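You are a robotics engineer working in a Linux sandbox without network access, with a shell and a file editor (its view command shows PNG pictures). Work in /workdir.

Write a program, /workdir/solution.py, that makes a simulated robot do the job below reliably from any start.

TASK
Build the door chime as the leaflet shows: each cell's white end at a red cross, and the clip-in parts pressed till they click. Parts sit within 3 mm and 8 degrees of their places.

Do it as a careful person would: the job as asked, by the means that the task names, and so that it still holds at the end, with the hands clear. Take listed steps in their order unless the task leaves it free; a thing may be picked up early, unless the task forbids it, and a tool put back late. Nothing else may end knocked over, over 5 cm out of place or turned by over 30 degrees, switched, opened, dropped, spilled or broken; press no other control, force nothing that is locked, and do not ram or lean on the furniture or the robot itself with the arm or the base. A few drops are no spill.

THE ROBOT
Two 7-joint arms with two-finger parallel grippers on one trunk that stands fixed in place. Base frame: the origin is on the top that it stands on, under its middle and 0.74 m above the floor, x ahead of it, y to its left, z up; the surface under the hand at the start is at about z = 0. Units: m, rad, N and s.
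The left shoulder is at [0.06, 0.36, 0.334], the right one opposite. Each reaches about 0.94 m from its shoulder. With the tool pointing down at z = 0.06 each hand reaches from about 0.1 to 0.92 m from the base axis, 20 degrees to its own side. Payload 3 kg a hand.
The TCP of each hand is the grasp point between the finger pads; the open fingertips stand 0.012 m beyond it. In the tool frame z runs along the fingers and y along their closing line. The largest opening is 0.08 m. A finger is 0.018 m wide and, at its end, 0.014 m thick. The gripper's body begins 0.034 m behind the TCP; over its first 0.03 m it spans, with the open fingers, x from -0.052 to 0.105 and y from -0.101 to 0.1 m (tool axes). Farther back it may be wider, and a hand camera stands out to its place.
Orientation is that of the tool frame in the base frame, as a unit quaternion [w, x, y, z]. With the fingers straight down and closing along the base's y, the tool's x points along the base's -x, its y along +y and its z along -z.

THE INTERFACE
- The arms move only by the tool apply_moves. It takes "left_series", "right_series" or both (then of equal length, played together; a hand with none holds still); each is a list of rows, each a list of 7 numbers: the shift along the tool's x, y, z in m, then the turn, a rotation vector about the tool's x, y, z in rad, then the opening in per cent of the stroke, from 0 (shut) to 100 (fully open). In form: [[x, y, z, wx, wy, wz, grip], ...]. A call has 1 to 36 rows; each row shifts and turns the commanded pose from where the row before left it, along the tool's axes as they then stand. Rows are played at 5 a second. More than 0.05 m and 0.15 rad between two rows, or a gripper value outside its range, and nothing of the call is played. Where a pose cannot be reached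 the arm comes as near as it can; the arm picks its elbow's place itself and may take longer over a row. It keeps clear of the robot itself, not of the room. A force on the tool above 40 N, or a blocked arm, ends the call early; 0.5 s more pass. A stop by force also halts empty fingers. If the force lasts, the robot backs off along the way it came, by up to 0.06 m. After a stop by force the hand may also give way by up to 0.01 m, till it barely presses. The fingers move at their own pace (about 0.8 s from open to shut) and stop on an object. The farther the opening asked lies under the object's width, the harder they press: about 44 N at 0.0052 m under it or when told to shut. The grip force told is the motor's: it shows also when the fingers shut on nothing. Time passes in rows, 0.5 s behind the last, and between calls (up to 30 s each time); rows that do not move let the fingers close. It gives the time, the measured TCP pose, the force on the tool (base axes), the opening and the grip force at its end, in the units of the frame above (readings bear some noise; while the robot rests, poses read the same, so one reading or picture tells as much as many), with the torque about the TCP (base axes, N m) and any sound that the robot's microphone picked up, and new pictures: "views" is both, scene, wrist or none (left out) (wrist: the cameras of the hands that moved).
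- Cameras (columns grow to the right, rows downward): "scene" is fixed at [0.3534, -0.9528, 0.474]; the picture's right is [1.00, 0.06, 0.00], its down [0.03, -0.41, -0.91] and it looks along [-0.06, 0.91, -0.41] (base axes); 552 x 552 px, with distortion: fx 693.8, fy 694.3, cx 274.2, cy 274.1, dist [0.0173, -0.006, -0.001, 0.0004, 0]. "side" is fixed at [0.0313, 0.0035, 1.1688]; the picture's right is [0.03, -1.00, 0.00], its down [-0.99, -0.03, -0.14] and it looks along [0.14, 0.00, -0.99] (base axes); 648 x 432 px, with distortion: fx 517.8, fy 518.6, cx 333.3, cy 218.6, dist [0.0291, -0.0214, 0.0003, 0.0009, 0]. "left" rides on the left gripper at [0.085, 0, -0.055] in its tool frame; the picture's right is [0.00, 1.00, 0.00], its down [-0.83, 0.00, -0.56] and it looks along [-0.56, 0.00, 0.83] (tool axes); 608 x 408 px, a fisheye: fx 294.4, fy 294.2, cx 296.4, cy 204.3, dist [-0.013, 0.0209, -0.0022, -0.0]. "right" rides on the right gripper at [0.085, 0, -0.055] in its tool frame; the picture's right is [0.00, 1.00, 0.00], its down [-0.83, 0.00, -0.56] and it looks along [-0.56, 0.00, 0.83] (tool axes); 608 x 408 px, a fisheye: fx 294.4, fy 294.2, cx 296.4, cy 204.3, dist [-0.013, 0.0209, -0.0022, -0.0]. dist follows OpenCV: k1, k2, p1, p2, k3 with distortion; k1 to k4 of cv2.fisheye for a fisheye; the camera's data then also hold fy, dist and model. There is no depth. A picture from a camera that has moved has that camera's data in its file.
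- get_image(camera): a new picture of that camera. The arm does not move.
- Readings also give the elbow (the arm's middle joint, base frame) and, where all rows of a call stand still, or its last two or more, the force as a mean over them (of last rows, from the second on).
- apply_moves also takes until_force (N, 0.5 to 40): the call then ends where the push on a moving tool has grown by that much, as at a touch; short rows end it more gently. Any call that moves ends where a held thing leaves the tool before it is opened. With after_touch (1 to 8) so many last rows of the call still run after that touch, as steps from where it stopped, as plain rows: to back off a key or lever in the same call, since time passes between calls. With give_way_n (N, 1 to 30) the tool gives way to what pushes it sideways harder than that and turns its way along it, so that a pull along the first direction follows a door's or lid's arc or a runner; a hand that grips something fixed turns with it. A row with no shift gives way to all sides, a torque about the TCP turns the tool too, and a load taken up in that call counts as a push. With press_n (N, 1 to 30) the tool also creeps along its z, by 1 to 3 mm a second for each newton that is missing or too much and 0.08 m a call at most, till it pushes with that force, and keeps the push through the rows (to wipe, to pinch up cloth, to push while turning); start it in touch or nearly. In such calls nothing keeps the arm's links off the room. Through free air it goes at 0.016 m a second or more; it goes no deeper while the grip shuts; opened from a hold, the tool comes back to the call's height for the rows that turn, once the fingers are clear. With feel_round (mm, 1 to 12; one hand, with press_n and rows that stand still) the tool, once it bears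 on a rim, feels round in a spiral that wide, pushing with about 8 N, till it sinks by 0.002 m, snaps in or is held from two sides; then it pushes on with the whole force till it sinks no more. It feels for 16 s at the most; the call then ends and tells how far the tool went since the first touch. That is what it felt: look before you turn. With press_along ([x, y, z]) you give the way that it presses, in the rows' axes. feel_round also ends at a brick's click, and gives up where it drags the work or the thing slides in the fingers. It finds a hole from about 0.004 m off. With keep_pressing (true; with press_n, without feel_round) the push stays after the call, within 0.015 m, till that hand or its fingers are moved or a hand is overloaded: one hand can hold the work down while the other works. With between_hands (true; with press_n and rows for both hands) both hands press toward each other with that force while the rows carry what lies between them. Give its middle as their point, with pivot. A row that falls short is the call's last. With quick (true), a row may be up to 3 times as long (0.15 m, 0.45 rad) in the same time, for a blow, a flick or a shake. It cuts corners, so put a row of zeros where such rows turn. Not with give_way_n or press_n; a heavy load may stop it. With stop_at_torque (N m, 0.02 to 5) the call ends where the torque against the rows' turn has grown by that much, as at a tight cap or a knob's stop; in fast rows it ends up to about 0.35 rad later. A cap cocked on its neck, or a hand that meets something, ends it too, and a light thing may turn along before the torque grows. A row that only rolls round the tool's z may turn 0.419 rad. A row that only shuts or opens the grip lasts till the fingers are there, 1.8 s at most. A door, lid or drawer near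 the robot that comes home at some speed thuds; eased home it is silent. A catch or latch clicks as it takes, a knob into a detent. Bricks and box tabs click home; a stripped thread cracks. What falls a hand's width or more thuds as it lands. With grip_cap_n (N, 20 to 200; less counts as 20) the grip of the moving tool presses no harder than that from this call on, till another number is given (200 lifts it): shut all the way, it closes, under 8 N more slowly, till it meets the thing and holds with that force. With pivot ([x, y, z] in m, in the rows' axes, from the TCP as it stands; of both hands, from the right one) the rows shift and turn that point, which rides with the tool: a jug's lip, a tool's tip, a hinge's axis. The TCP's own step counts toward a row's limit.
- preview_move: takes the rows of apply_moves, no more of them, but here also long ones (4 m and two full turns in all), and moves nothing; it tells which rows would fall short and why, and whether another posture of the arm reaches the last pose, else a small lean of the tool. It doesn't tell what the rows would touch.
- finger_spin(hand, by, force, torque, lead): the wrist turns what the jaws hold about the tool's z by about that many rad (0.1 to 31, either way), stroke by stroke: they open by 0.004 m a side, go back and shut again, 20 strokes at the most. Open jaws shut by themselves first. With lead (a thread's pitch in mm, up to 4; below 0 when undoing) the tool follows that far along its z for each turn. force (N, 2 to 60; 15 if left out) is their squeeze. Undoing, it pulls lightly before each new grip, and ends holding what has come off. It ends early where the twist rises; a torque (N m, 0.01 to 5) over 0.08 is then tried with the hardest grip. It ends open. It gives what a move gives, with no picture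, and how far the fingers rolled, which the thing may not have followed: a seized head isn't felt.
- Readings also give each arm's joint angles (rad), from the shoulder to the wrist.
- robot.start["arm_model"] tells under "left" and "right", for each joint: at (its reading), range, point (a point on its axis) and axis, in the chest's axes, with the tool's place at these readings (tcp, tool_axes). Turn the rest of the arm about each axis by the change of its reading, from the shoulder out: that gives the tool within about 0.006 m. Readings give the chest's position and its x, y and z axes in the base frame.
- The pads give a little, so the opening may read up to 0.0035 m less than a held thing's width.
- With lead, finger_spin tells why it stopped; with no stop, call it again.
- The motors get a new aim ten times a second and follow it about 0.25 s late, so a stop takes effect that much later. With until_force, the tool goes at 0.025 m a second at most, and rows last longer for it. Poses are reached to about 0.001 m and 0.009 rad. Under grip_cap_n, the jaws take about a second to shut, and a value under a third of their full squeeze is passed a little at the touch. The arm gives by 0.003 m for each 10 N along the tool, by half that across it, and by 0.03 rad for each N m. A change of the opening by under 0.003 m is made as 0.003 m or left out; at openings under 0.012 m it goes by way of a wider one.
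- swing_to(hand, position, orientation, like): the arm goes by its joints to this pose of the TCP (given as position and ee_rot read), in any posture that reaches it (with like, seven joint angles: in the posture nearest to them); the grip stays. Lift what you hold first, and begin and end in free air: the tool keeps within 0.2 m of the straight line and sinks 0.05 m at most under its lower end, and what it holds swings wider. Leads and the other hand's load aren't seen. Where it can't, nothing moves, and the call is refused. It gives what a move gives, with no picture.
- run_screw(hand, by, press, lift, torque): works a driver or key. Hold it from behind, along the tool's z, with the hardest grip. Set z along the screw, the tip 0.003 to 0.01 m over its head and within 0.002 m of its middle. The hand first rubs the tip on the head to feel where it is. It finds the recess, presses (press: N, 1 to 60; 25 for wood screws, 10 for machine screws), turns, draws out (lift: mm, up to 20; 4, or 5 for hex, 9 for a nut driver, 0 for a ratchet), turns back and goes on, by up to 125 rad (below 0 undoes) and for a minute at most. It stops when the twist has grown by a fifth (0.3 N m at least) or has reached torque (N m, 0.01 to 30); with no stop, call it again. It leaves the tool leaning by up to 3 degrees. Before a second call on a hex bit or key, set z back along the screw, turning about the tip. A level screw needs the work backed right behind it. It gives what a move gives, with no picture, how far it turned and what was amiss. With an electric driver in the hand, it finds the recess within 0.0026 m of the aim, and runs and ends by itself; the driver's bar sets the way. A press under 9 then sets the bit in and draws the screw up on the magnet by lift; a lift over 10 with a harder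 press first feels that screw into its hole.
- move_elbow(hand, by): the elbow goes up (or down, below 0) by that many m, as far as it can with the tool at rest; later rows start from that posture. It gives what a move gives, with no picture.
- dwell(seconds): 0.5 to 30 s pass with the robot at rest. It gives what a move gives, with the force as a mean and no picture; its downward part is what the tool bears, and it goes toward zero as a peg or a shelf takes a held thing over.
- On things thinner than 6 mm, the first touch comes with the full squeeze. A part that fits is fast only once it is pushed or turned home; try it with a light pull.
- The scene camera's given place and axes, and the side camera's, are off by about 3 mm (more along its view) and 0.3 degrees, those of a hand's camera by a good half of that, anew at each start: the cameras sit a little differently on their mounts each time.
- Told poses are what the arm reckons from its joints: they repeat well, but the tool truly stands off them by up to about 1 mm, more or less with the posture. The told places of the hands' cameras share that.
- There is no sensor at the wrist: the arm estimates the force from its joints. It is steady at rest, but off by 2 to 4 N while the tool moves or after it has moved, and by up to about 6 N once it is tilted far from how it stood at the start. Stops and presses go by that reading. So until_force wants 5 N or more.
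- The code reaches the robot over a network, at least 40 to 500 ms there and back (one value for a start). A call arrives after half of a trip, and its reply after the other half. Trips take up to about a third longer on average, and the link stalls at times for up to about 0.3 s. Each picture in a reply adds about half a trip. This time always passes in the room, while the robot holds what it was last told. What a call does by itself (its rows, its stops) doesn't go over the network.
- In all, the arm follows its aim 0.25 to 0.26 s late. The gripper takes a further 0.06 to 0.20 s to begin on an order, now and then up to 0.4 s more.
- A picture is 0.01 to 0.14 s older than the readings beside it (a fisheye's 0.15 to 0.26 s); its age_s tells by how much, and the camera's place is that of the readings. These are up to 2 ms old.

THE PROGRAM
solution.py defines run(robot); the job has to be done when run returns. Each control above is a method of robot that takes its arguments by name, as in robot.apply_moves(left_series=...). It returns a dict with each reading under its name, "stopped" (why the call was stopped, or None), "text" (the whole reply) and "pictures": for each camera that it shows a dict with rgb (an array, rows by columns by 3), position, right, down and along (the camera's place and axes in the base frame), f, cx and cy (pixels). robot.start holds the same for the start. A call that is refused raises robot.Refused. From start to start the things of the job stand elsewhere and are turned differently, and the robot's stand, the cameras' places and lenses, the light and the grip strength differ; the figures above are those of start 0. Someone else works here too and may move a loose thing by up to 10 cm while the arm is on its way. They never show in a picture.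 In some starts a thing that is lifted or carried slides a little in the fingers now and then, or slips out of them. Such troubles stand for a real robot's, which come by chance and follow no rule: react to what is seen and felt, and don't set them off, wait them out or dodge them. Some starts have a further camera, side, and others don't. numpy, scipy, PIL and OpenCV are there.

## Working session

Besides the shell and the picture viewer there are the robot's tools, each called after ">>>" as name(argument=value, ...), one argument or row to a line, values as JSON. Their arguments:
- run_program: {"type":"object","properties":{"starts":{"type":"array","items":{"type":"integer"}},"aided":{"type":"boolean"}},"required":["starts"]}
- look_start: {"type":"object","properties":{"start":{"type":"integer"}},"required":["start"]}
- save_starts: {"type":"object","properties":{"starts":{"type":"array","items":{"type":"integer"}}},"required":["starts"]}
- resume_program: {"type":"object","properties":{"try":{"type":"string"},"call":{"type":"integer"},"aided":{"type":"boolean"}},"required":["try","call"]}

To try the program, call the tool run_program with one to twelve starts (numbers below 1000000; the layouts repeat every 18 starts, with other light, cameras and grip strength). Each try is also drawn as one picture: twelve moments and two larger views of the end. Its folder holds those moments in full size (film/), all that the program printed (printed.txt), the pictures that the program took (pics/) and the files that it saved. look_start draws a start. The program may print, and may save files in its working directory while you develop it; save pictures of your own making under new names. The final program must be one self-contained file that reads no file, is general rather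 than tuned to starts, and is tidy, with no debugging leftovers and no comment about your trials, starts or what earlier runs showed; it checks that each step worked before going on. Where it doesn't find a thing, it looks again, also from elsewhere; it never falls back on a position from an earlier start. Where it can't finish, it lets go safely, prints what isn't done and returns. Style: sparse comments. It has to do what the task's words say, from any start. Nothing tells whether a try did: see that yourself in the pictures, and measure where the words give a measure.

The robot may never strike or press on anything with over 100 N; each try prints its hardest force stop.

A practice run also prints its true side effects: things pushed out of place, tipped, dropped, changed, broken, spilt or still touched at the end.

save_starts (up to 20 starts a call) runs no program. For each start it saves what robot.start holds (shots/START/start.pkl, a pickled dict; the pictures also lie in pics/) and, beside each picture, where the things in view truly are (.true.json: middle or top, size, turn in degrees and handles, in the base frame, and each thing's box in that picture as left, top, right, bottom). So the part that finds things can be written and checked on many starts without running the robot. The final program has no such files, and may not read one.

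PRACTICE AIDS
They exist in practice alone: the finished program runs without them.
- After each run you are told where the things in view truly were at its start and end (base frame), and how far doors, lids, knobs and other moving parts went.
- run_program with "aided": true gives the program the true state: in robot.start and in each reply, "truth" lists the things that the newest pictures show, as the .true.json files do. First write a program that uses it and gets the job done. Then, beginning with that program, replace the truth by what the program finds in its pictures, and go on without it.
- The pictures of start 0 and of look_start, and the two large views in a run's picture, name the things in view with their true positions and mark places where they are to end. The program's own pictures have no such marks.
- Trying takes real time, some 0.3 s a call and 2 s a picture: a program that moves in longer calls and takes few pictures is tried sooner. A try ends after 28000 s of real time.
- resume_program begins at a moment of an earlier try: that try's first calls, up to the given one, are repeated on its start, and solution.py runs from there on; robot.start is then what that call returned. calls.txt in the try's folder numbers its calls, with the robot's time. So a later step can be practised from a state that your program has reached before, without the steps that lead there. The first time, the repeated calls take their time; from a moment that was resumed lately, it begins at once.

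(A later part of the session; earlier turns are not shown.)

View /workdir/v/a.png

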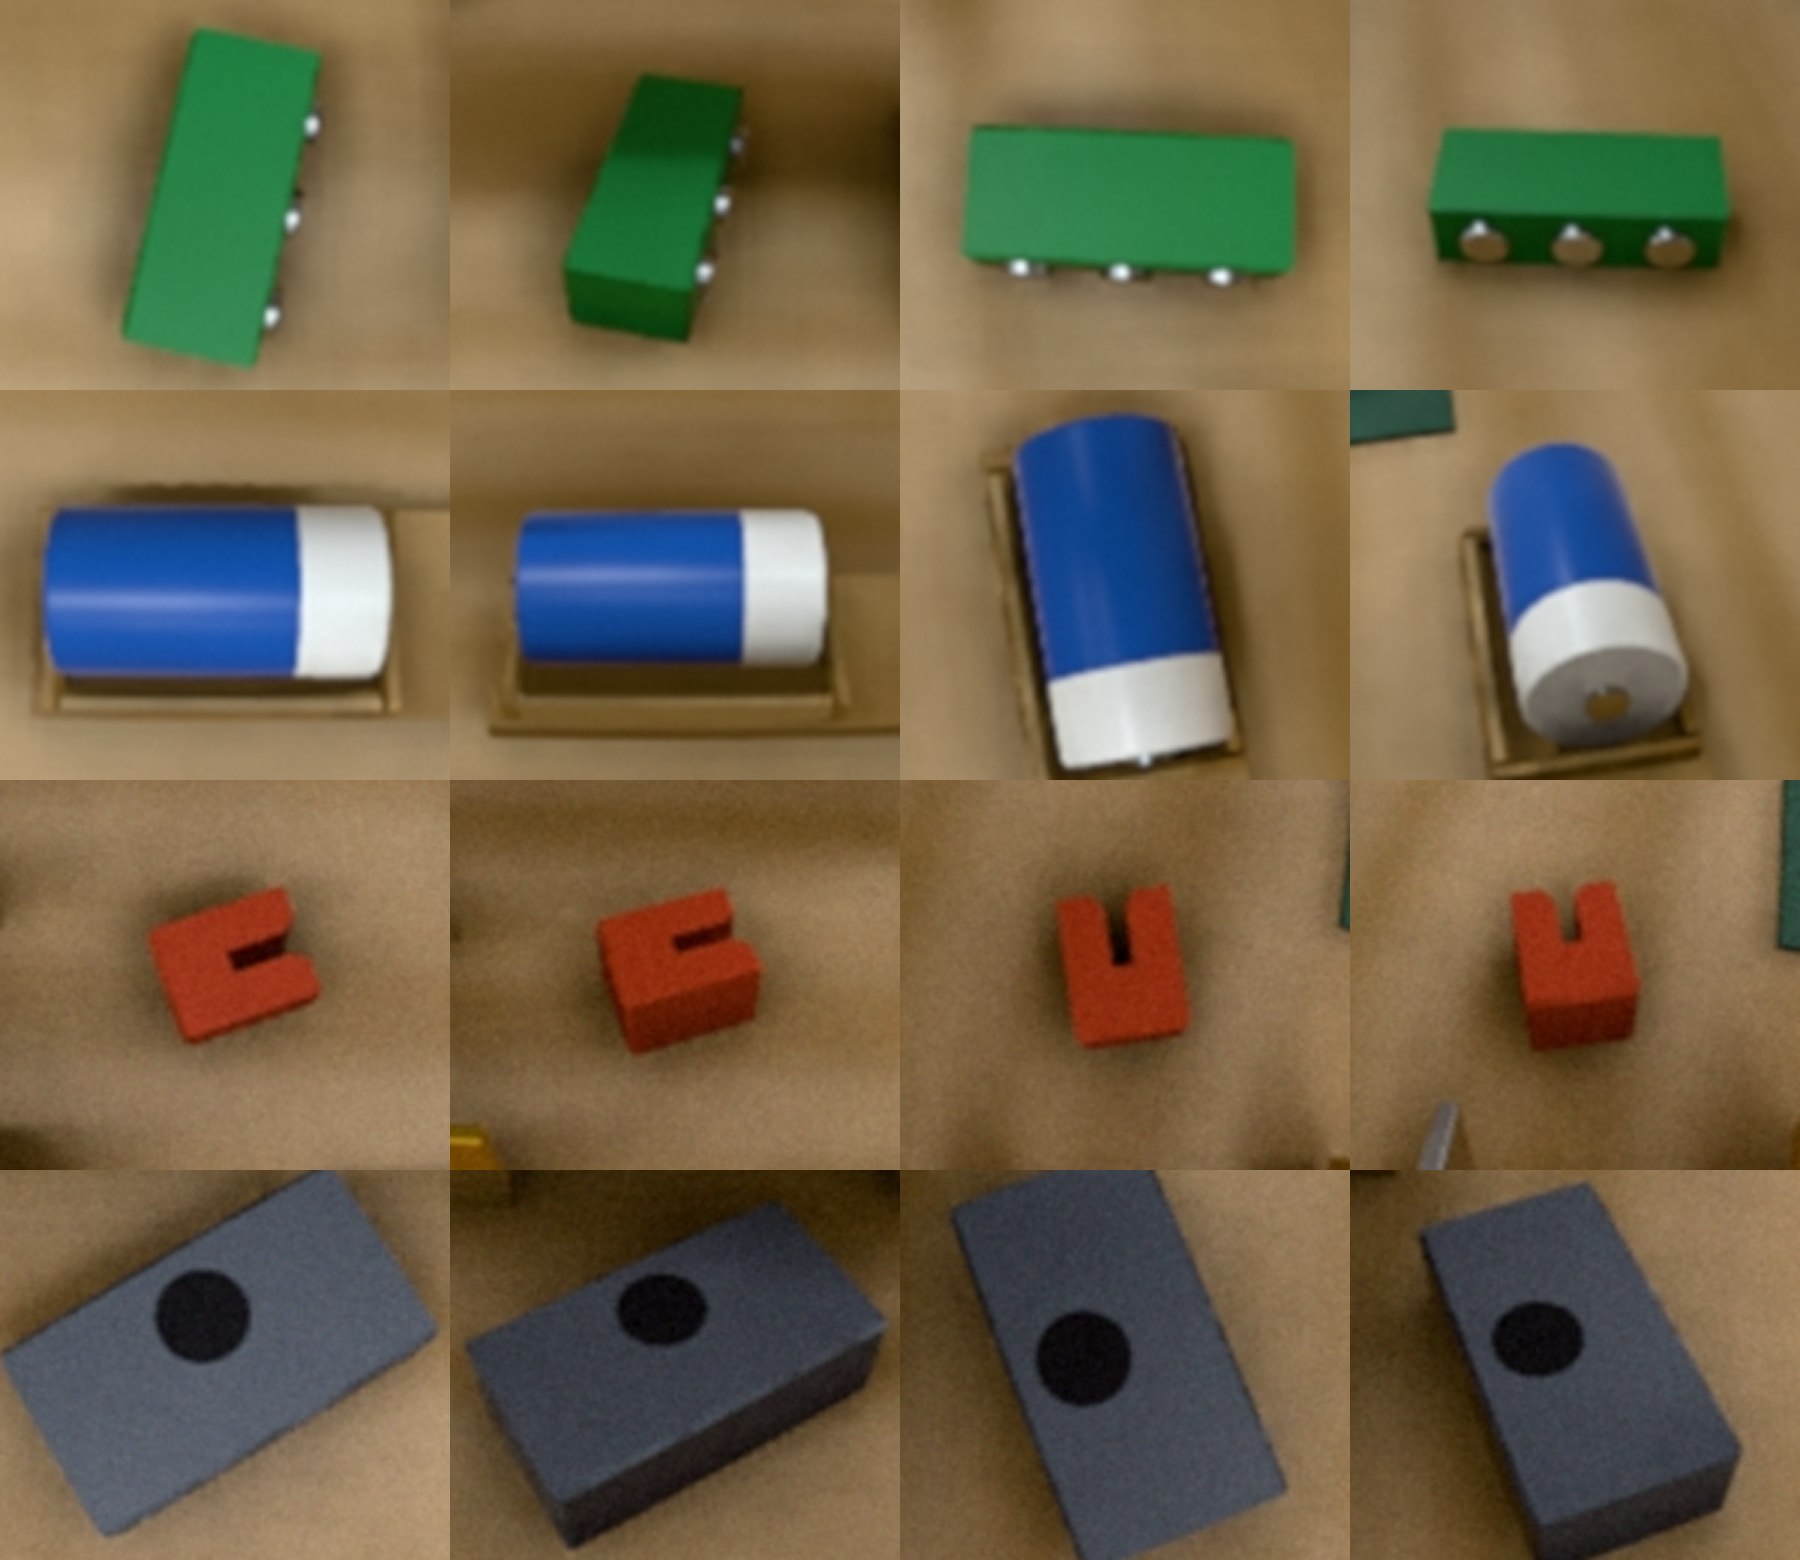

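View /workdir/v/b.png

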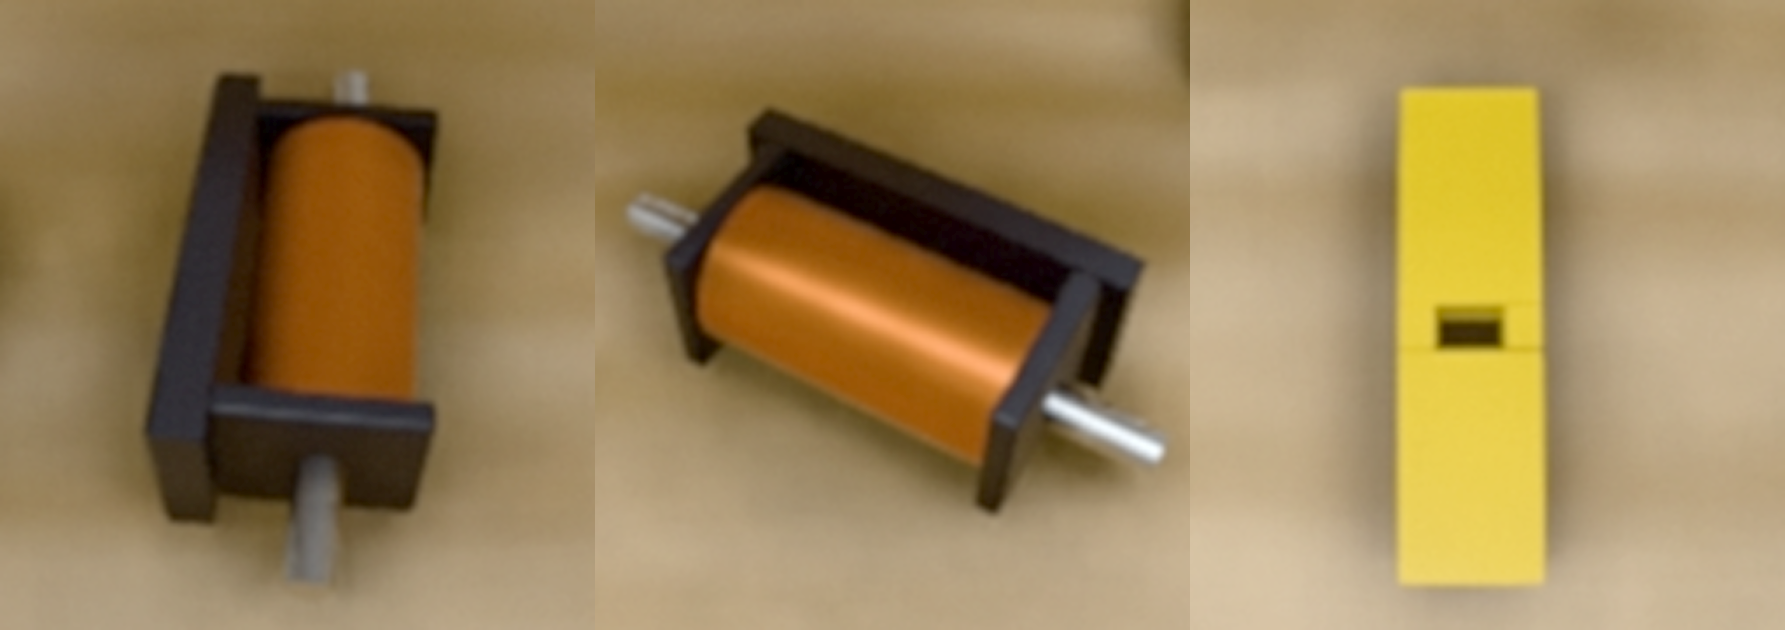

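```bash
mkdir -p /workdir/src; cd /workdir; cat > src/a_geom.py <<'E'
"""Builds the door chime: finds each part with the hand cameras, stands it up and presses it into its place."""
import itertools

import cv2
import numpy as np
from scipy.spatial.transform import Rotation

MM = 0.001
DEG = np.pi / 180
EX, EY, EZ = np.eye(3)


# ---------------------------------------------------------------- geometry

def rot(vector):
    return Rotation.from_rotvec(vector).as_matrix()


def frame(place=(0, 0, 0), axes=None):
    pose = np.eye(4)
    pose[:3, 3] = place
    if axes is not None:
        pose[:3, :3] = axes
    return pose


def inverse(pose):
    return frame(-pose[:3, :3].T @ pose[:3, 3], pose[:3, :3].T)


def apply(pose, points):
    return np.asarray(points) @ pose[:3, :3].T + pose[:3, 3]


def shifted(pose, by):
    return frame(by) @ pose


def nudged(pose, step):
    """The pose after a shift (step[:3]) and a turn about its own origin (step[3:]), both in outer axes."""
    return frame(pose[:3, 3] + step[:3], rot(step[3:]) @ pose[:3, :3])


def step_between(start, end):
    turn = Rotation.from_matrix(end[:3, :3] @ start[:3, :3].T).as_rotvec()
    return np.r_[end[:3, 3] - start[:3, 3], turn]


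def gap(start, end):
    step = step_between(start, end)
    return np.linalg.norm(step[:3]), np.linalg.norm(step[3:])


def unit(vectors):
    return vectors / (np.linalg.norm(vectors, axis=-1, keepdims=True) + 1e-12)


class Prism:
    """A convex outline drawn out along one axis; sizes in mm. The outline's axes follow that axis cyclically."""

    def __init__(self, outline, axis, span, paint, smooth=False, traced=True):
        outline = np.array(outline, float)
        count = len(outline)
        ends = [np.roll(np.c_[np.full(count, end), outline], axis, 1) for end in span]
        self.corners = np.vstack(ends) * MM
        this, after = np.arange(count), (np.arange(count) + 1) % count
        self.edges = self.corners[np.r_[np.c_[this, after], np.c_[this, after] + count, np.c_[this, this + count]]]
        along = np.eye(3)[axis]
        normals = np.vstack([unit(np.cross(self.corners[after] - self.corners[this], along)), along, along])
        on_plane = self.corners[np.r_[this, 0, count]]
        normals *= np.sign(np.sum(normals * (on_plane - self.corners.mean(0)), 1))[:, None]
        self.planes = np.c_[normals, np.sum(normals * on_plane, 1)]
        self.curved = np.r_[np.full(count, smooth), False, False]
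        self.paint, self.traced = paint, traced


def block(x, y, z, paint, **options):
    return Prism([(x[0], y[0]), (x[1], y[0]), (x[1], y[1]), (x[0], y[1])], 2, z, paint, **options)


def rod(axis, middle, radius, span, paint, sides=20, **options):
    angles = (np.arange(sides) + 0.5) * 2 * np.pi / sides
    outline = np.c_[np.cos(angles), np.sin(angles)] * radius * 2 / (1 + np.cos(np.pi / sides)) + middle
    return Prism(outline, axis, span, paint, smooth=True, **options)


def about(half, middle=0.0):
    return middle - half, middle + half


class Shape:
    """A rigid thing made of prisms."""

    def __init__(self, prisms):
        self.prisms = prisms
        sizes = [len(prism.planes) for prism in prisms]
        self.first = np.cumsum([0] + sizes[:-1])
        self.planes = np.vstack([prism.planes for prism in prisms])
        self.paint = np.repeat([PAINTS.index(prism.paint) for prism in prisms], sizes)
        self.curved = np.concatenate([prism.curved for prism in prisms])
        self.corners = np.vstack([prism.corners for prism in prisms])
        self.bounds = np.array([(prism.corners.min(0), prism.corners.max(0)) for prism in prisms])
        self.middle = (self.corners.min(0) + self.corners.max(0)) / 2
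        self.radius = np.linalg.norm(self.corners - self.middle, axis=1).max()

    def edge_points(self, spacing):
        """Points on the traced edges, and the edges' directions there."""
        edges = np.vstack([prism.edges for prism in self.prisms if prism.traced])
        runs = edges[:, 1] - edges[:, 0]
        counts = np.round(np.linalg.norm(runs, axis=1) / spacing + 0.2).astype(int)
        which = np.repeat(np.arange(len(edges)), counts)
        share = (np.arange(len(which)) - np.repeat(np.cumsum(counts) - counts, counts) + 0.5) / counts[which]
        return edges[which, 0] + runs[which] * share[:, None], unit(runs[which])

    def cast(self, origin, rays):
        """How far each ray goes till it meets the shape, and the face that it meets."""
        depth, face = np.full(len(rays), np.inf), np.zeros(len(rays), int)
        near = np.flatnonzero(np.linalg.norm(np.cross(rays, self.middle - origin), axis=1) < self.radius)
        for chunk in np.array_split(near, len(near) // 2000 + 1):
            slope = rays[chunk] @ self.planes[:, :3].T + 1e-12
            reach = (self.planes[:, 3] - self.planes[:, :3] @ origin) / slope
            entering = np.where(slope < 0, reach, -np.inf)
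            enter = np.maximum.reduceat(entering, self.first, axis=1)
            leave = np.minimum.reduceat(np.where(slope > 0, reach, np.inf), self.first, axis=1)
            depth[chunk] = np.where((enter < leave) & (enter > 0), enter, np.inf).min(1)
            face[chunk] = (entering == depth[chunk, None]).argmax(1)
        return depth, face
E
cat > src/c_view.py <<'E'


# ---------------------------------------------------------------- pictures

class View:
    """One picture from a hand's fisheye camera."""

    def __init__(self, picture, opening, mount):
        self.image = picture["rgb"].astype(np.float32)
        self.focal = np.array([picture["f"], picture["fy"]])
        self.centre = np.array([picture["cx"], picture["cy"]])
        self.dist = np.array(picture["dist"], float)
        axes = Rotation.from_matrix(np.c_[picture["right"], picture["down"], picture["along"]]).as_matrix()
        self.tool = frame(picture["position"], axes) @ inverse(CAMERA)
        self.opening, self.mount = opening, mount

    @property
    def pose(self):
        return self.tool @ self.mount

    def bend(self, angle):
        return angle * np.polyval(np.r_[self.dist[::-1], 1], angle ** 2)

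    def project(self, points):
        local = apply(inverse(self.pose), points)
        radius = np.linalg.norm(local[..., :2], axis=-1) + 1e-12
        scale = self.bend(np.arctan2(radius, local[..., 2])) / radius
        return self.centre + self.focal * local[..., :2] * scale[..., None]

    def rays(self, pixels):
        flat = (pixels - self.centre) / self.focal
        radius = np.linalg.norm(flat, axis=-1) + 1e-12
        angle = radius.copy()
        for _ in range(4):
            angle -= self.bend(angle) - radius
        return np.concatenate([flat * (np.sin(angle) / radius)[..., None], np.cos(angle)[..., None]], -1) @ self.pose[:3, :3].T

    def covers(self, pixels, border=3):
        size = np.array(self.image.shape[1::-1])
        return (np.all((pixels > border) & (pixels < size - 1 - border), -1)
                & (np.linalg.norm((pixels - self.centre) / self.focal, axis=-1) < 1.0))

    def sample(self, pixels, image=None):
        grid = pixels.astype(np.float32).reshape(len(pixels), -1, 2)
        colours = cv2.remap(self.image if image is None else image, grid, None, cv2.INTER_CUBIC, borderMode=cv2.BORDER_REPLICATE)
        return colours.reshape(*pixels.shape[:-1], -1)

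    def render(self, rays, scene):
        """Depth, paint, surface normal and index in the scene of what each ray meets; the scene lists (shape, pose)."""
        origin = self.pose[:3, 3]
        depth = np.full(len(rays), np.inf)
        paint, normal, owner = np.zeros(len(rays), int), np.zeros((len(rays), 3)), np.full(len(rays), -1)
        for index, (shape, pose) in enumerate(scene):
            reach, face = shape.cast(apply(inverse(pose), origin), rays @ pose[:3, :3])
            nearer = reach < depth
            face = face[nearer]
            depth[nearer], paint[nearer], owner[nearer] = reach[nearer], shape.paint[face], index
            normal[nearer] = shape.planes[face, :3] @ pose[:3, :3].T * ~shape.curved[face, None]
        return depth, paint, normal, owner


def tone(colours):
    """Log colour with the brightness played down, so that shade counts less than paint."""
    logs = np.log(np.maximum(colours, 0) + 14)
    return logs - 0.55 * logs.mean(-1, keepdims=True)


class Outline:
    """The edges of a shape that a view should show, and where the picture has them."""

    def __init__(self, view, shape, pose, others, folds=True, spacing=4.0):
        self.view = view
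        origin = view.pose[:3, 3]
        pixel = np.linalg.norm(apply(pose, shape.middle) - origin) / view.focal[0]
        points, runs = shape.edge_points(spacing * pixel)
        keep = view.covers(view.project(apply(pose, points)), 6)
        points, runs = points[keep], runs[keep]
        rays = apply(pose, points) - origin
        across = unit(np.cross(runs @ pose[:3, :3].T, rays))
        scene = [(shape, pose), (hand_shape(view.opening), view.tool)] + others
        sides = [view.render(unit(rays + across * side * 2e-5), scene) for side in (1, -1)]
        (depth_a, paint_a, normal_a, owner_a), (depth_b, paint_b, normal_b, owner_b) = sides
        keep = np.abs(np.minimum(depth_a, depth_b) - np.linalg.norm(rays, axis=1)) < 1.2 * MM
        keep &= np.where(depth_a < depth_b, owner_a, owner_b) == 0
        fold = paint_a == paint_b
        shade = np.where(fold & (owner_a == owner_b), normal_a[:, 2] - normal_b[:, 2], 0)
        contrast = TONES[paint_a] - TONES[paint_b] + (folds * 0.2 * shade * (np.abs(shade) > 0.7))[:, None]
        keep &= (np.linalg.norm(contrast, axis=1) > 0.1) & (paint_a != UNKNOWN) & (paint_b != UNKNOWN)
        self.points, self.fold, self.contrast = points[keep], fold[keep], unit(contrast[keep])
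        self.paints = np.c_[paint_a, paint_b][keep]
        here = apply(pose, self.points)
        run = unit(view.project(here + runs[keep] @ pose[:3, :3].T * 1e-4) - view.project(here))
        self.normals = run[:, ::-1] * [1, -1]
        self.normals *= np.sign(np.sum(self.normals * (view.project(here + across[keep] * 1e-4) - view.project(here)), 1))[:, None]

    def search(self, pose, reach):
        """Looks along each normal, up to reach pixels, for the strongest step of the expected kind."""
        start = self.view.project(apply(pose, self.points))
        self.found, self.strength = start, np.zeros(len(start))
        if not len(start):
            return
        offsets = np.arange(-reach - 1.5, reach + 1.6, 0.5)
        line = start[:, None] + self.normals[:, None] * offsets[:, None]
        run = self.normals[:, None, ::-1] * [1, -1]
        colours = sum(self.view.sample(line + run * side) for side in (-1, 0, 1)) / 3
        offsets = offsets[2:-2]
        change = tone(colours[:, 4:]) - tone(colours[:, :-4])
        likeness = np.clip(np.einsum("nkc,nc->nk", unit(change), self.contrast) * 2, 0, 1)
        slope = np.linalg.norm(colours[:, 4:] - colours[:, :-4], axis=2)
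        middle = slope[:, 1:-1]
        peak = (middle >= slope[:, :-2]) & (middle > slope[:, 2:])
        worth = peak * np.sqrt(middle * np.linalg.norm(change, axis=2)[:, 1:-1]) * likeness[:, 1:-1]
        best = np.argmax(worth * np.exp(-0.5 * (offsets[1:-1] / reach) ** 2), 1)
        rows = np.arange(len(best))
        before, top, after = (slope[rows, best + k] for k in range(3))
        offset = offsets[best + 1] + 0.25 * (after - before) / np.maximum(2 * top - before - after, 1e-6) * (worth[rows, best] > 0)
        self.found = start + self.normals * offset[:, None]
        self.strength = np.clip((worth[rows, best] - 0.4) / 1.6, 0, 1) * np.where(self.fold, 0.5, 1)

    def misfit(self, pose):
        return np.sum((self.view.project(apply(pose, self.points)) - self.found) * self.normals, 1)


def robust_step(misfits, count, weights, scale, pull, sigma):
    """One Gauss-Newton step for misfits(step) in pixels; pull +- sigma is what the step should be otherwise."""
    now = misfits(np.zeros(count))
    slopes = np.stack([(misfits(step) - now) / 1e-5 for step in np.eye(count) * 1e-5], 1)
    step = np.zeros(count)
    for _ in range(4):
        weight = weights / (1 + ((now + slopes @ step) / scale) ** 2) ** 2 / scale ** 2
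        normal = slopes.T @ (slopes * weight[:, None]) + np.diag(sigma ** -2.0)
        step = np.linalg.solve(normal, pull / sigma ** 2 - slopes.T @ (weight * now))
    return step


def fit(views, shape, pose, others, sigma, reaches=(6, 3, 2), axes=np.eye(3), folds=True):
    """Refines a pose on the pictures' edges. sigma: how far it may shift along and turn about the given axes.

    Returns the pose, and the share of the expected edges that the pictures show."""
    start, basis, sigma = pose, np.kron(np.eye(2), axes), np.array(sigma, float)
    for reach in reaches:
        outlines = [Outline(view, shape, pose, others, folds) for view in views]
        for _ in range(2):
            for outline in outlines:
                outline.search(pose, reach)
            weights = np.concatenate([outline.strength for outline in outlines])
            if len(weights) < 8:
                return pose, 0.0

            def misfits(step):
                return np.concatenate([outline.misfit(nudged(pose, basis @ step)) for outline in outlines])
            pull = basis.T @ step_between(pose, start)
            pose = nudged(pose, basis @ robust_step(misfits, 6, weights, reach / 2, pull, sigma))
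    plain = ~np.concatenate([outline.fold for outline in outlines])
    shown = (np.abs(misfits(np.zeros(6))) < 1) * np.minimum(2 * weights, 1)
    return pose, float(shown[plain].sum() / max(plain.sum(), 8))
E
cat > src/b_models.py <<'E'


# ---------------------------------------------------------------- shapes of the kit and of the hand (mm)

COLOURS = {
    "unknown": (128, 128, 128), "wood": (170, 130, 80), "mat": (45, 80, 60), "white": (215, 210, 195),
    "floor": (85, 85, 95), "red": (175, 45, 22), "green": (35, 125, 55), "yellow": (215, 170, 25),
    "blue": (25, 70, 165), "grey": (72, 74, 84), "black": (32, 27, 28), "copper": (175, 75, 18),
    "brass": (165, 112, 15), "steel": (135, 125, 115),
}
PAINTS = list(COLOURS)
UNKNOWN = 0
TONES = np.log(np.array(list(COLOURS.values())) + 14.0)
TONES -= 0.55 * TONES.mean(1, keepdims=True)
CAMERA = frame((0.085, 0, -0.055), rot(-34.3 * DEG * EY) @ rot(90 * DEG * EZ))
TABLE = Shape([block(about(2000), about(2000), (-20, 0), "wood")])


def hand_shape(opening):
    half = opening / 2 / MM
    prisms = [block(about(27), about(104), (-110, -32), "unknown")]
    for side in (1, -1):
        prisms.append(block(about(10), (side * (half - 0.5), side * (half + 15)), (-6.5, 13.5), "unknown"))
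        prisms.append(Prism([(side * (half + y), z) for y, z in ((2, -5), (16, 2), (29, -24), (29, -34), (8, -34))], 0, about(12), "unknown"))
    return Shape(prisms)
E
cat > dev.py <<'E'
import glob,os,pickle,sys
_g={}
def load_src(parts='abcdefgh'):
    code=''.join(open(f).read() for f in sorted(glob.glob('/workdir/src/*.py')) if os.path.basename(f)[0] in parts)
    open('/tmp/S.py','w').write(code)
    sys.path.insert(0,'/tmp'); sys.dont_write_bytecode=True
    import S; return S
S=load_src()
globals().update({k:v for k,v in vars(S).items() if not k.startswith('__')})
def pic(f):
    d=pickle.load(open(f,'rb')); return list(d['pictures'].values())[0]
def save(f,im): cv2.imwrite(f,np.ascontiguousarray(np.clip(im,0,255).astype(np.uint8)[...,::-1]))
def draw(view,items,k=3,centre=None,size=(200,150),gamma=0.8,raw=False):
    """items: (outline,pose)"""
    if centre is None: x0,y0,size=0,0,view.image.shape[1::-1]
    else: x0,y0=int(centre[0]-size[0]/2),int(centre[1]-size[1]/2)
    M=np.array([[k,0,-x0*k+(k-1)/2],[0,k,-y0*k+(k-1)/2]],float)
    im=cv2.warpAffine(view.image,M,(int(size[0]*k),int(size[1]*k)),flags=cv2.INTER_CUBIC)
    im=(255*(np.clip(im,0,255)/255)**gamma).astype(np.uint8)
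    for o,pose in items:
        p=view.project(apply(pose,o.points))@M[:,:2].T+M[:,2]
        ok=np.ones(len(p),bool) if raw else (np.abs(o.misfit(pose))<1)&(o.strength>0.2)
        for q,g in zip(p,ok): cv2.circle(im,(int(q[0]*16),int(q[1]*16)),14,(0,255,255) if g else (255,0,255),-1,cv2.LINE_AA,4)
    return im
def grid(ims,n):
    ims=list(ims)
    while len(ims)%n: ims.append(ims[0]*0)
    return np.vstack([np.hstack(ims[i:i+n]) for i in range(0,len(ims),n)])
np.set_printoptions(precision=2,suppress=True,linewidth=160)
E
cat > m_plate.py <<'E'
from dev import *
from scipy.optimize import least_squares
D=dict(top=6,hw=120,hh=92,play=0.4,wall=2.5,rim=4.5,ch=2,c1=-80,c2=-27,t=20,cell=84,cv=21.5,rv=78,mv=51,m1=48,m2=56,cl=30,crim=8,px=14.5,arm=7,aw=1.75)
def plate(d):
    g=type('g',(),d); P=[]
    c=7
    P.append(Prism([(g.hw,-g.hh+c),(g.hw,g.hh-c),(g.hw-c,g.hh),(-g.hw+c,g.hh),(-g.hw,g.hh-c),(-g.hw,-g.hh+c),(-g.hw+c,-g.hh),(g.hw-c,-g.hh)],2,(2,g.top),'white'))
    P.append(block(about(142),about(107),(0,2),'mat',traced=False))
    def pocket(u,v,a,b,rim,floor=True):
        a+=g.play;b+=g.play; z=g.top
        for s in (1,-1):
            prof=[(0,0),(g.wall,0),(g.wall,rim),(g.ch,rim),(0,rim-g.ch)]
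            P.append(Prism([(v+s*(b+x),z+y) for x,y in prof],0,about(a+g.wall,u),'white'))
            P.append(Prism([(z+y,u+s*(a+x)) for x,y in prof],1,about(b+g.wall,v),'white'))
        if floor: P.append(block(about(a,u),about(b,v),(z,z+.05),'floor',traced=False))
    pocket(g.c1,0,12,g.cl,g.rim);pocket(g.c2,0,12,g.cl,g.rim);pocket(g.t,0,7,24,g.rim)
    pocket(0,g.rv,31,10,g.rim);pocket(0,-g.rv,42,10,g.rim)
    for s in (1,-1):
        pocket(s*g.m1,g.mv,8,9,g.rim);pocket(s*g.m2,-g.mv,8,9,g.rim);pocket(g.cell,s*g.cv,25,13,g.crim,False)
        P.append(block(about(g.arm,g.cell+s*g.px),about(g.aw,s*g.cv),(g.top,g.top+.05),'red'))
        P.append(block(about(g.aw,g.cell+s*g.px),about(g.arm,s*g.cv),(g.top,g.top+.05),'red'))
        P.append(block(about(6,g.cell-s*g.px),about(g.aw,s*g.cv),(g.top,g.top+.05),'black'))
        P.append(block(about(3,s*89),about(5,g.mv),(g.top,24),'white'));P.append(block(about(3,s*104),about(5,-g.mv),(g.top,24),'white'))
    P.append(block(about(7,g.cell),about(4),(g.top,33),'white'));P.append(block(about(4,g.cell),about(2.5),(33,43),'white'))
    return Shape(P)
if __name__=='__main__':
    fs=sorted(glob.glob('runs/006_start3/p*plate.pkl'))+sorted(glob.glob('runs/006_start3/p*low.pkl'))
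    views=[View(pic(f),0.08,CAMERA) for f in fs]
    T=frame((0.345,0.02,0),rot(-90*DEG*EZ)); sh=plate(D); oth=[(TABLE,np.eye(4))]
    import time
    ims=[]
    for v in views:
        t=time.time()
        P,q=fit([v],sh,T,oth,[.01,.01,.01,.02,.02,.02],reaches=(8,4,2),folds=False)
        true_cam=T@inverse(P)@v.pose; m=inverse(v.tool)@true_cam
        print(step_between(CAMERA,m)*[1e3,1e3,1e3,57.3,57.3,57.3],round(q,2),round(time.time()-t,2))
        o=Outline(v,sh,P,oth); o.search(P,2); ims.append(draw(v,[(o,P)],1.6))
    save('v/a.png',grid([ims[i] for i in (1,8,13,14)],2))
E
python3 m_plate.py
```

```text
[-0.74 -1.34  1.69 -0.08 -0.4   0.04] 0.9 0.52
[-0.76 -0.    2.13  0.07 -0.32  0.09] 0.87 0.46
[-0.2   1.56  2.48  0.27 -0.54  0.12] 0.88 0.42
[-0.83 -0.92  2.51 -0.26 -0.62 -0.02] 0.79 0.43
[-2.9  -0.4   1.09 -0.09 -0.1  -0.12] 0.85 0.34
[-1.75  0.47  1.78  0.02 -0.38  0.08] 0.74 0.45
[-1.13  0.58  1.   -0.19 -0.03  0.1 ] 0.77 0.33
[-2.33  1.    0.99  0.15 -0.1   0.05] 0.85 0.29
[-0.48  0.57  1.46  0.06 -0.36 -0.1 ] 0.77 0.41
[-4.49  0.09 -0.32 -0.1   0.92  0.11] 0.63 0.46
[ 0.28  1.3   2.58  0.38 -0.45  0.19] 0.68 0.58
[-0.65 -1.01  1.49 -0.12 -0.09  0.07] 0.73 0.67
[-1.16 -2.24  3.03 -0.36 -0.26 -0.14] 0.76 0.56
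[-0.58 -0.11  1.07  0.16  0.33  0.09] 0.51 0.68
[-0.47 -1.68  1.97 -0.41  0.26  0.4 ] 0.6 0.48
[ 3.01  0.55 -2.02  0.29  0.08  0.09] 0.59 0.39
```

View /workdir/v/a.png

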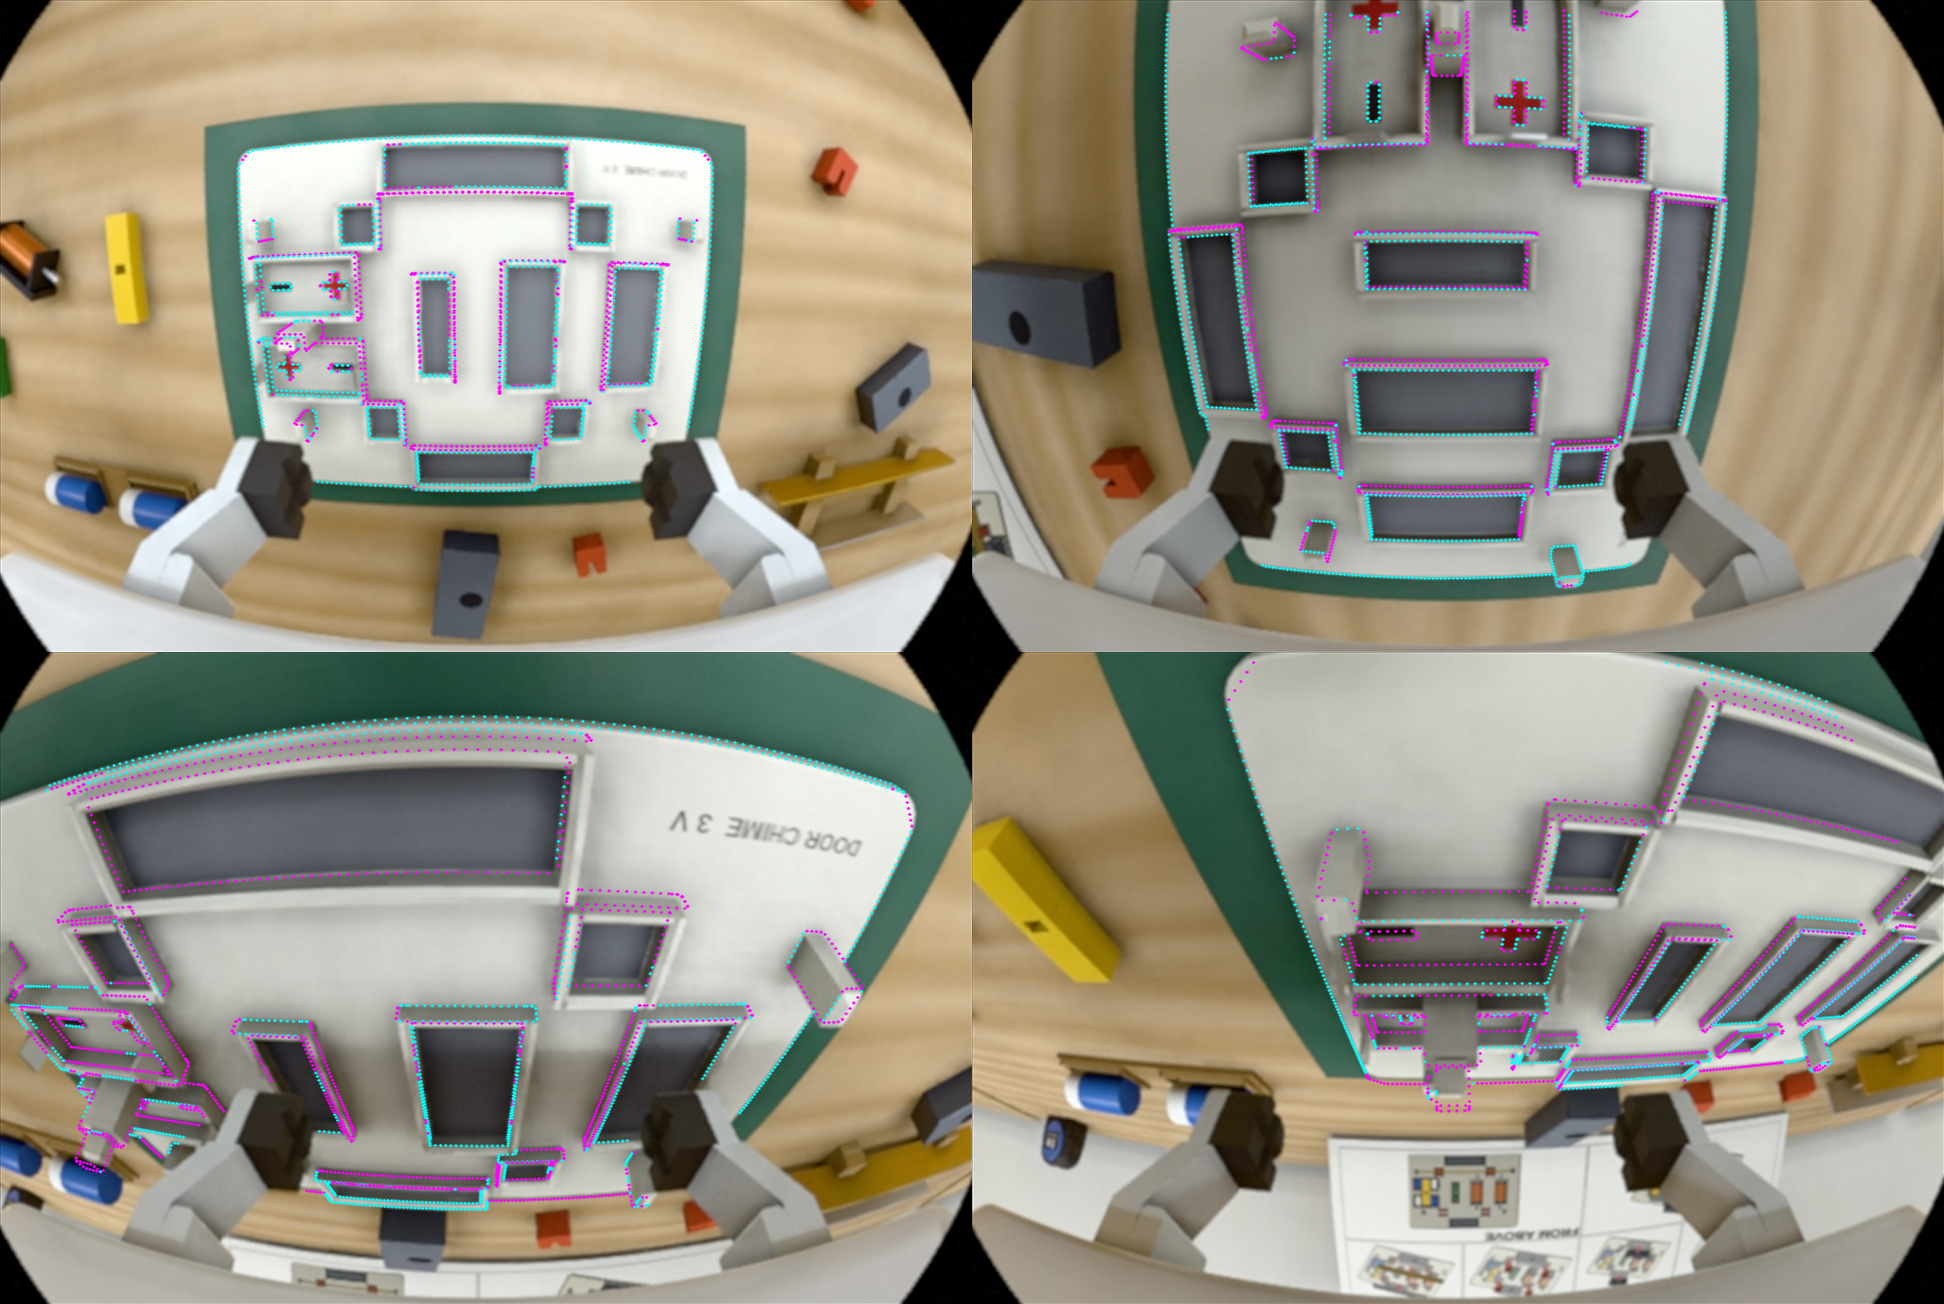

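```bash
cd /workdir; cat > ba.py <<'E'
from dev import *
def edges(sh): return np.vstack([p.edges for p in sh.prisms if p.traced])
def locate(sh,pts):
    E=edges(sh); r=E[:,1]-E[:,0]; L2=(r*r).sum(1)+1e-18
    t=np.einsum('nec,ec->ne',pts[:,None]-E[:,0],r)/L2
    d=np.linalg.norm(pts[:,None]-E[:,0]-np.clip(t,0,1)[...,None]*r,axis=2)
    i=d.argmin(1); return i,t[np.arange(len(i)),i]
def bundle(build,D,free,views,poses,others,reaches=(4,3,2,2,1.5),folds=True,shared=None,psig=(.003,.003,.003,.01,.01,.01),dsig=3):
    D=dict(D); poses=list(poses); P0=list(poses); D0=dict(D)
    grp=shared or list(range(len(views))); G=max(grp)+1
    for reach in reaches:
        sh=build(D); E0=edges(sh); dE=[(edges(build({**D,k:D[k]+0.01}))-E0)/0.01 for k in free]
        rows=[];res=[];W=[]
        for vi,v in enumerate(views):
            g=grp[vi]; T=poses[g]
            o=Outline(v,sh,T,others,folds,spacing=3); o.search(T,reach)
            i,t=locate(sh,o.points); r=o.misfit(T); J=np.zeros((len(r),len(free)+6*G)); p0=o.points
            for k,de in enumerate(dE):
                o.points=p0+(de[i,0]*(1-t[:,None])+de[i,1]*t[:,None])*0.01; J[:,k]=(o.misfit(T)-r)/0.01
            o.points=p0
            for k in range(6): J[:,len(free)+6*g+k]=(o.misfit(nudged(T,np.eye(6)[k]*1e-5))-r)/1e-5
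            rows.append(J);res.append(r);W.append(o.strength)
        J=np.vstack(rows);r=np.concatenate(res);W=np.concatenate(W)
        sig=np.r_[[dsig]*len(free),np.tile(psig,G)]; pull=np.r_[[D0[k]-D[k] for k in free],np.concatenate([step_between(a,b) for a,b in zip(poses,P0)])]
        x=np.zeros(J.shape[1])
        for _ in range(6):
            w=W/(1+((r+J@x)/(reach/2))**2)**2
            H=J.T@(J*w[:,None])+np.diag(sig**-2.); x=np.linalg.solve(H,pull/sig**2-J.T@(w*r))
        for k,n in enumerate(free): D[n]+=x[k]
        poses=[nudged(T,x[len(free)+6*g:][:6]) for g,T in enumerate(poses)]
        rms=np.sqrt((w*(r+J@x)**2).sum()/w.sum())
    print('rms',round(rms,3),{k:round(float(D[k]),2) for k in free})
    return D,poses
E
cat > m_plate2.py <<'E'
from ba import *
import m_plate as M
fs=sorted(glob.glob('runs/006_start3/p*plate.pkl'))+sorted(glob.glob('runs/006_start3/p*low.pkl'))
views=[View(pic(f),0.08,nudged(CAMERA,np.array([-.0012,0,.0015,0,-.003,0]))) for f in fs]
T=frame((0.345,0.02,0),rot(-90*DEG*EZ)); oth=[(TABLE,np.eye(4))]
D=dict(M.D); D.update(rim=4,wall=2.4,cl=30,m1=48,crim=8)
free=[k for k in D if k not in('hw','top')]
poses=[fit([v],M.plate(D),T,oth,[.002,.002,.002,.005,.005,.005],reaches=(6,3),folds=False)[0] for v in views]
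D,poses=bundle(M.plate,D,free,views,poses,oth,folds=False)
D,poses=bundle(M.plate,D,free+['top'][:0],views,poses,oth,reaches=(3,3,2,2),folds=True)
for v,P in zip(views,poses):
    m=inverse(v.tool)@T@inverse(P)@v.pose
    print(step_between(CAMERA,m)*[1e3,1e3,1e3,57.3,57.3,57.3])
sh=M.plate(D); ims=[]
for i in (9,13,14,15):
    o=Outline(views[i],sh,poses[i],oth); o.search(poses[i],2); ims.append(draw(views[i],[(o,poses[i])],2.2,(300,170),(420,330)))
save('v/a.png',grid(ims,2))
pickle.dump((D,poses),open('plate_fit.pkl','wb'))
E
python3 m_plate2.py
```

```text
rms 0.241 {'hh': 91.86, 'play': 0.77, 'wall': 1.75, 'rim': 6.21, 'ch': 1.41, 'c1': -79.16, 'c2': -26.92, 't': 19.0, 'cell': 83.18, 'cv': 21.02, 'rv': 77.16, 'mv': 50.7, 'm1': 47.64, 'm2': 55.94, 'cl': 30.05, 'crim': 9.64, 'px': 15.0, 'arm': 6.87, 'aw': 1.82}
rms 0.346 {'hh': 91.88, 'play': 0.2, 'wall': 2.89, 'rim': 5.62, 'ch': 1.39, 'c1': -78.94, 'c2': -26.9, 't': 19.02, 'cell': 83.06, 'cv': 21.03, 'rv': 76.81, 'mv': 50.13, 'm1': 47.01, 'm2': 55.38, 'cl': 29.97, 'crim': 9.03, 'px': 14.99, 'arm': 6.87, 'aw': 1.82}
[-2.22 -0.73  1.05  0.05 -0.08  0.08]
[-2.29  0.12  1.35  0.06  0.03  0.09]
[-2.03  0.8   1.48  0.07 -0.15  0.07]
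[-3.05  0.56  1.35  0.08 -0.15  0.08]
[-2.61  0.76  1.14  0.15 -0.19  0.08]
[-2.94  0.75  1.19  0.12 -0.12  0.09]
[-2.9   0.72  0.83  0.13 -0.02  0.12]
[-1.93  0.8   1.33  0.07 -0.25  0.08]
[-2.16  0.99  1.27  0.12 -0.15  0.09]
[-2.66  1.06  1.19  0.22 -0.03  0.07]
[-0.99 -0.19  1.08  0.02 -0.05  0.09]
[-1.08 -0.06  1.41  0.08 -0.07  0.13]
[-1.5  -0.11  1.39  0.12 -0.13  0.1 ]
[-0.29 -0.38  0.99  0.22  0.01  0.06]
[-0.13 -0.19  0.66  0.06 -0.16  0.02]
[-0.99  0.95  0.02  0.37  0.02  0.02]
```

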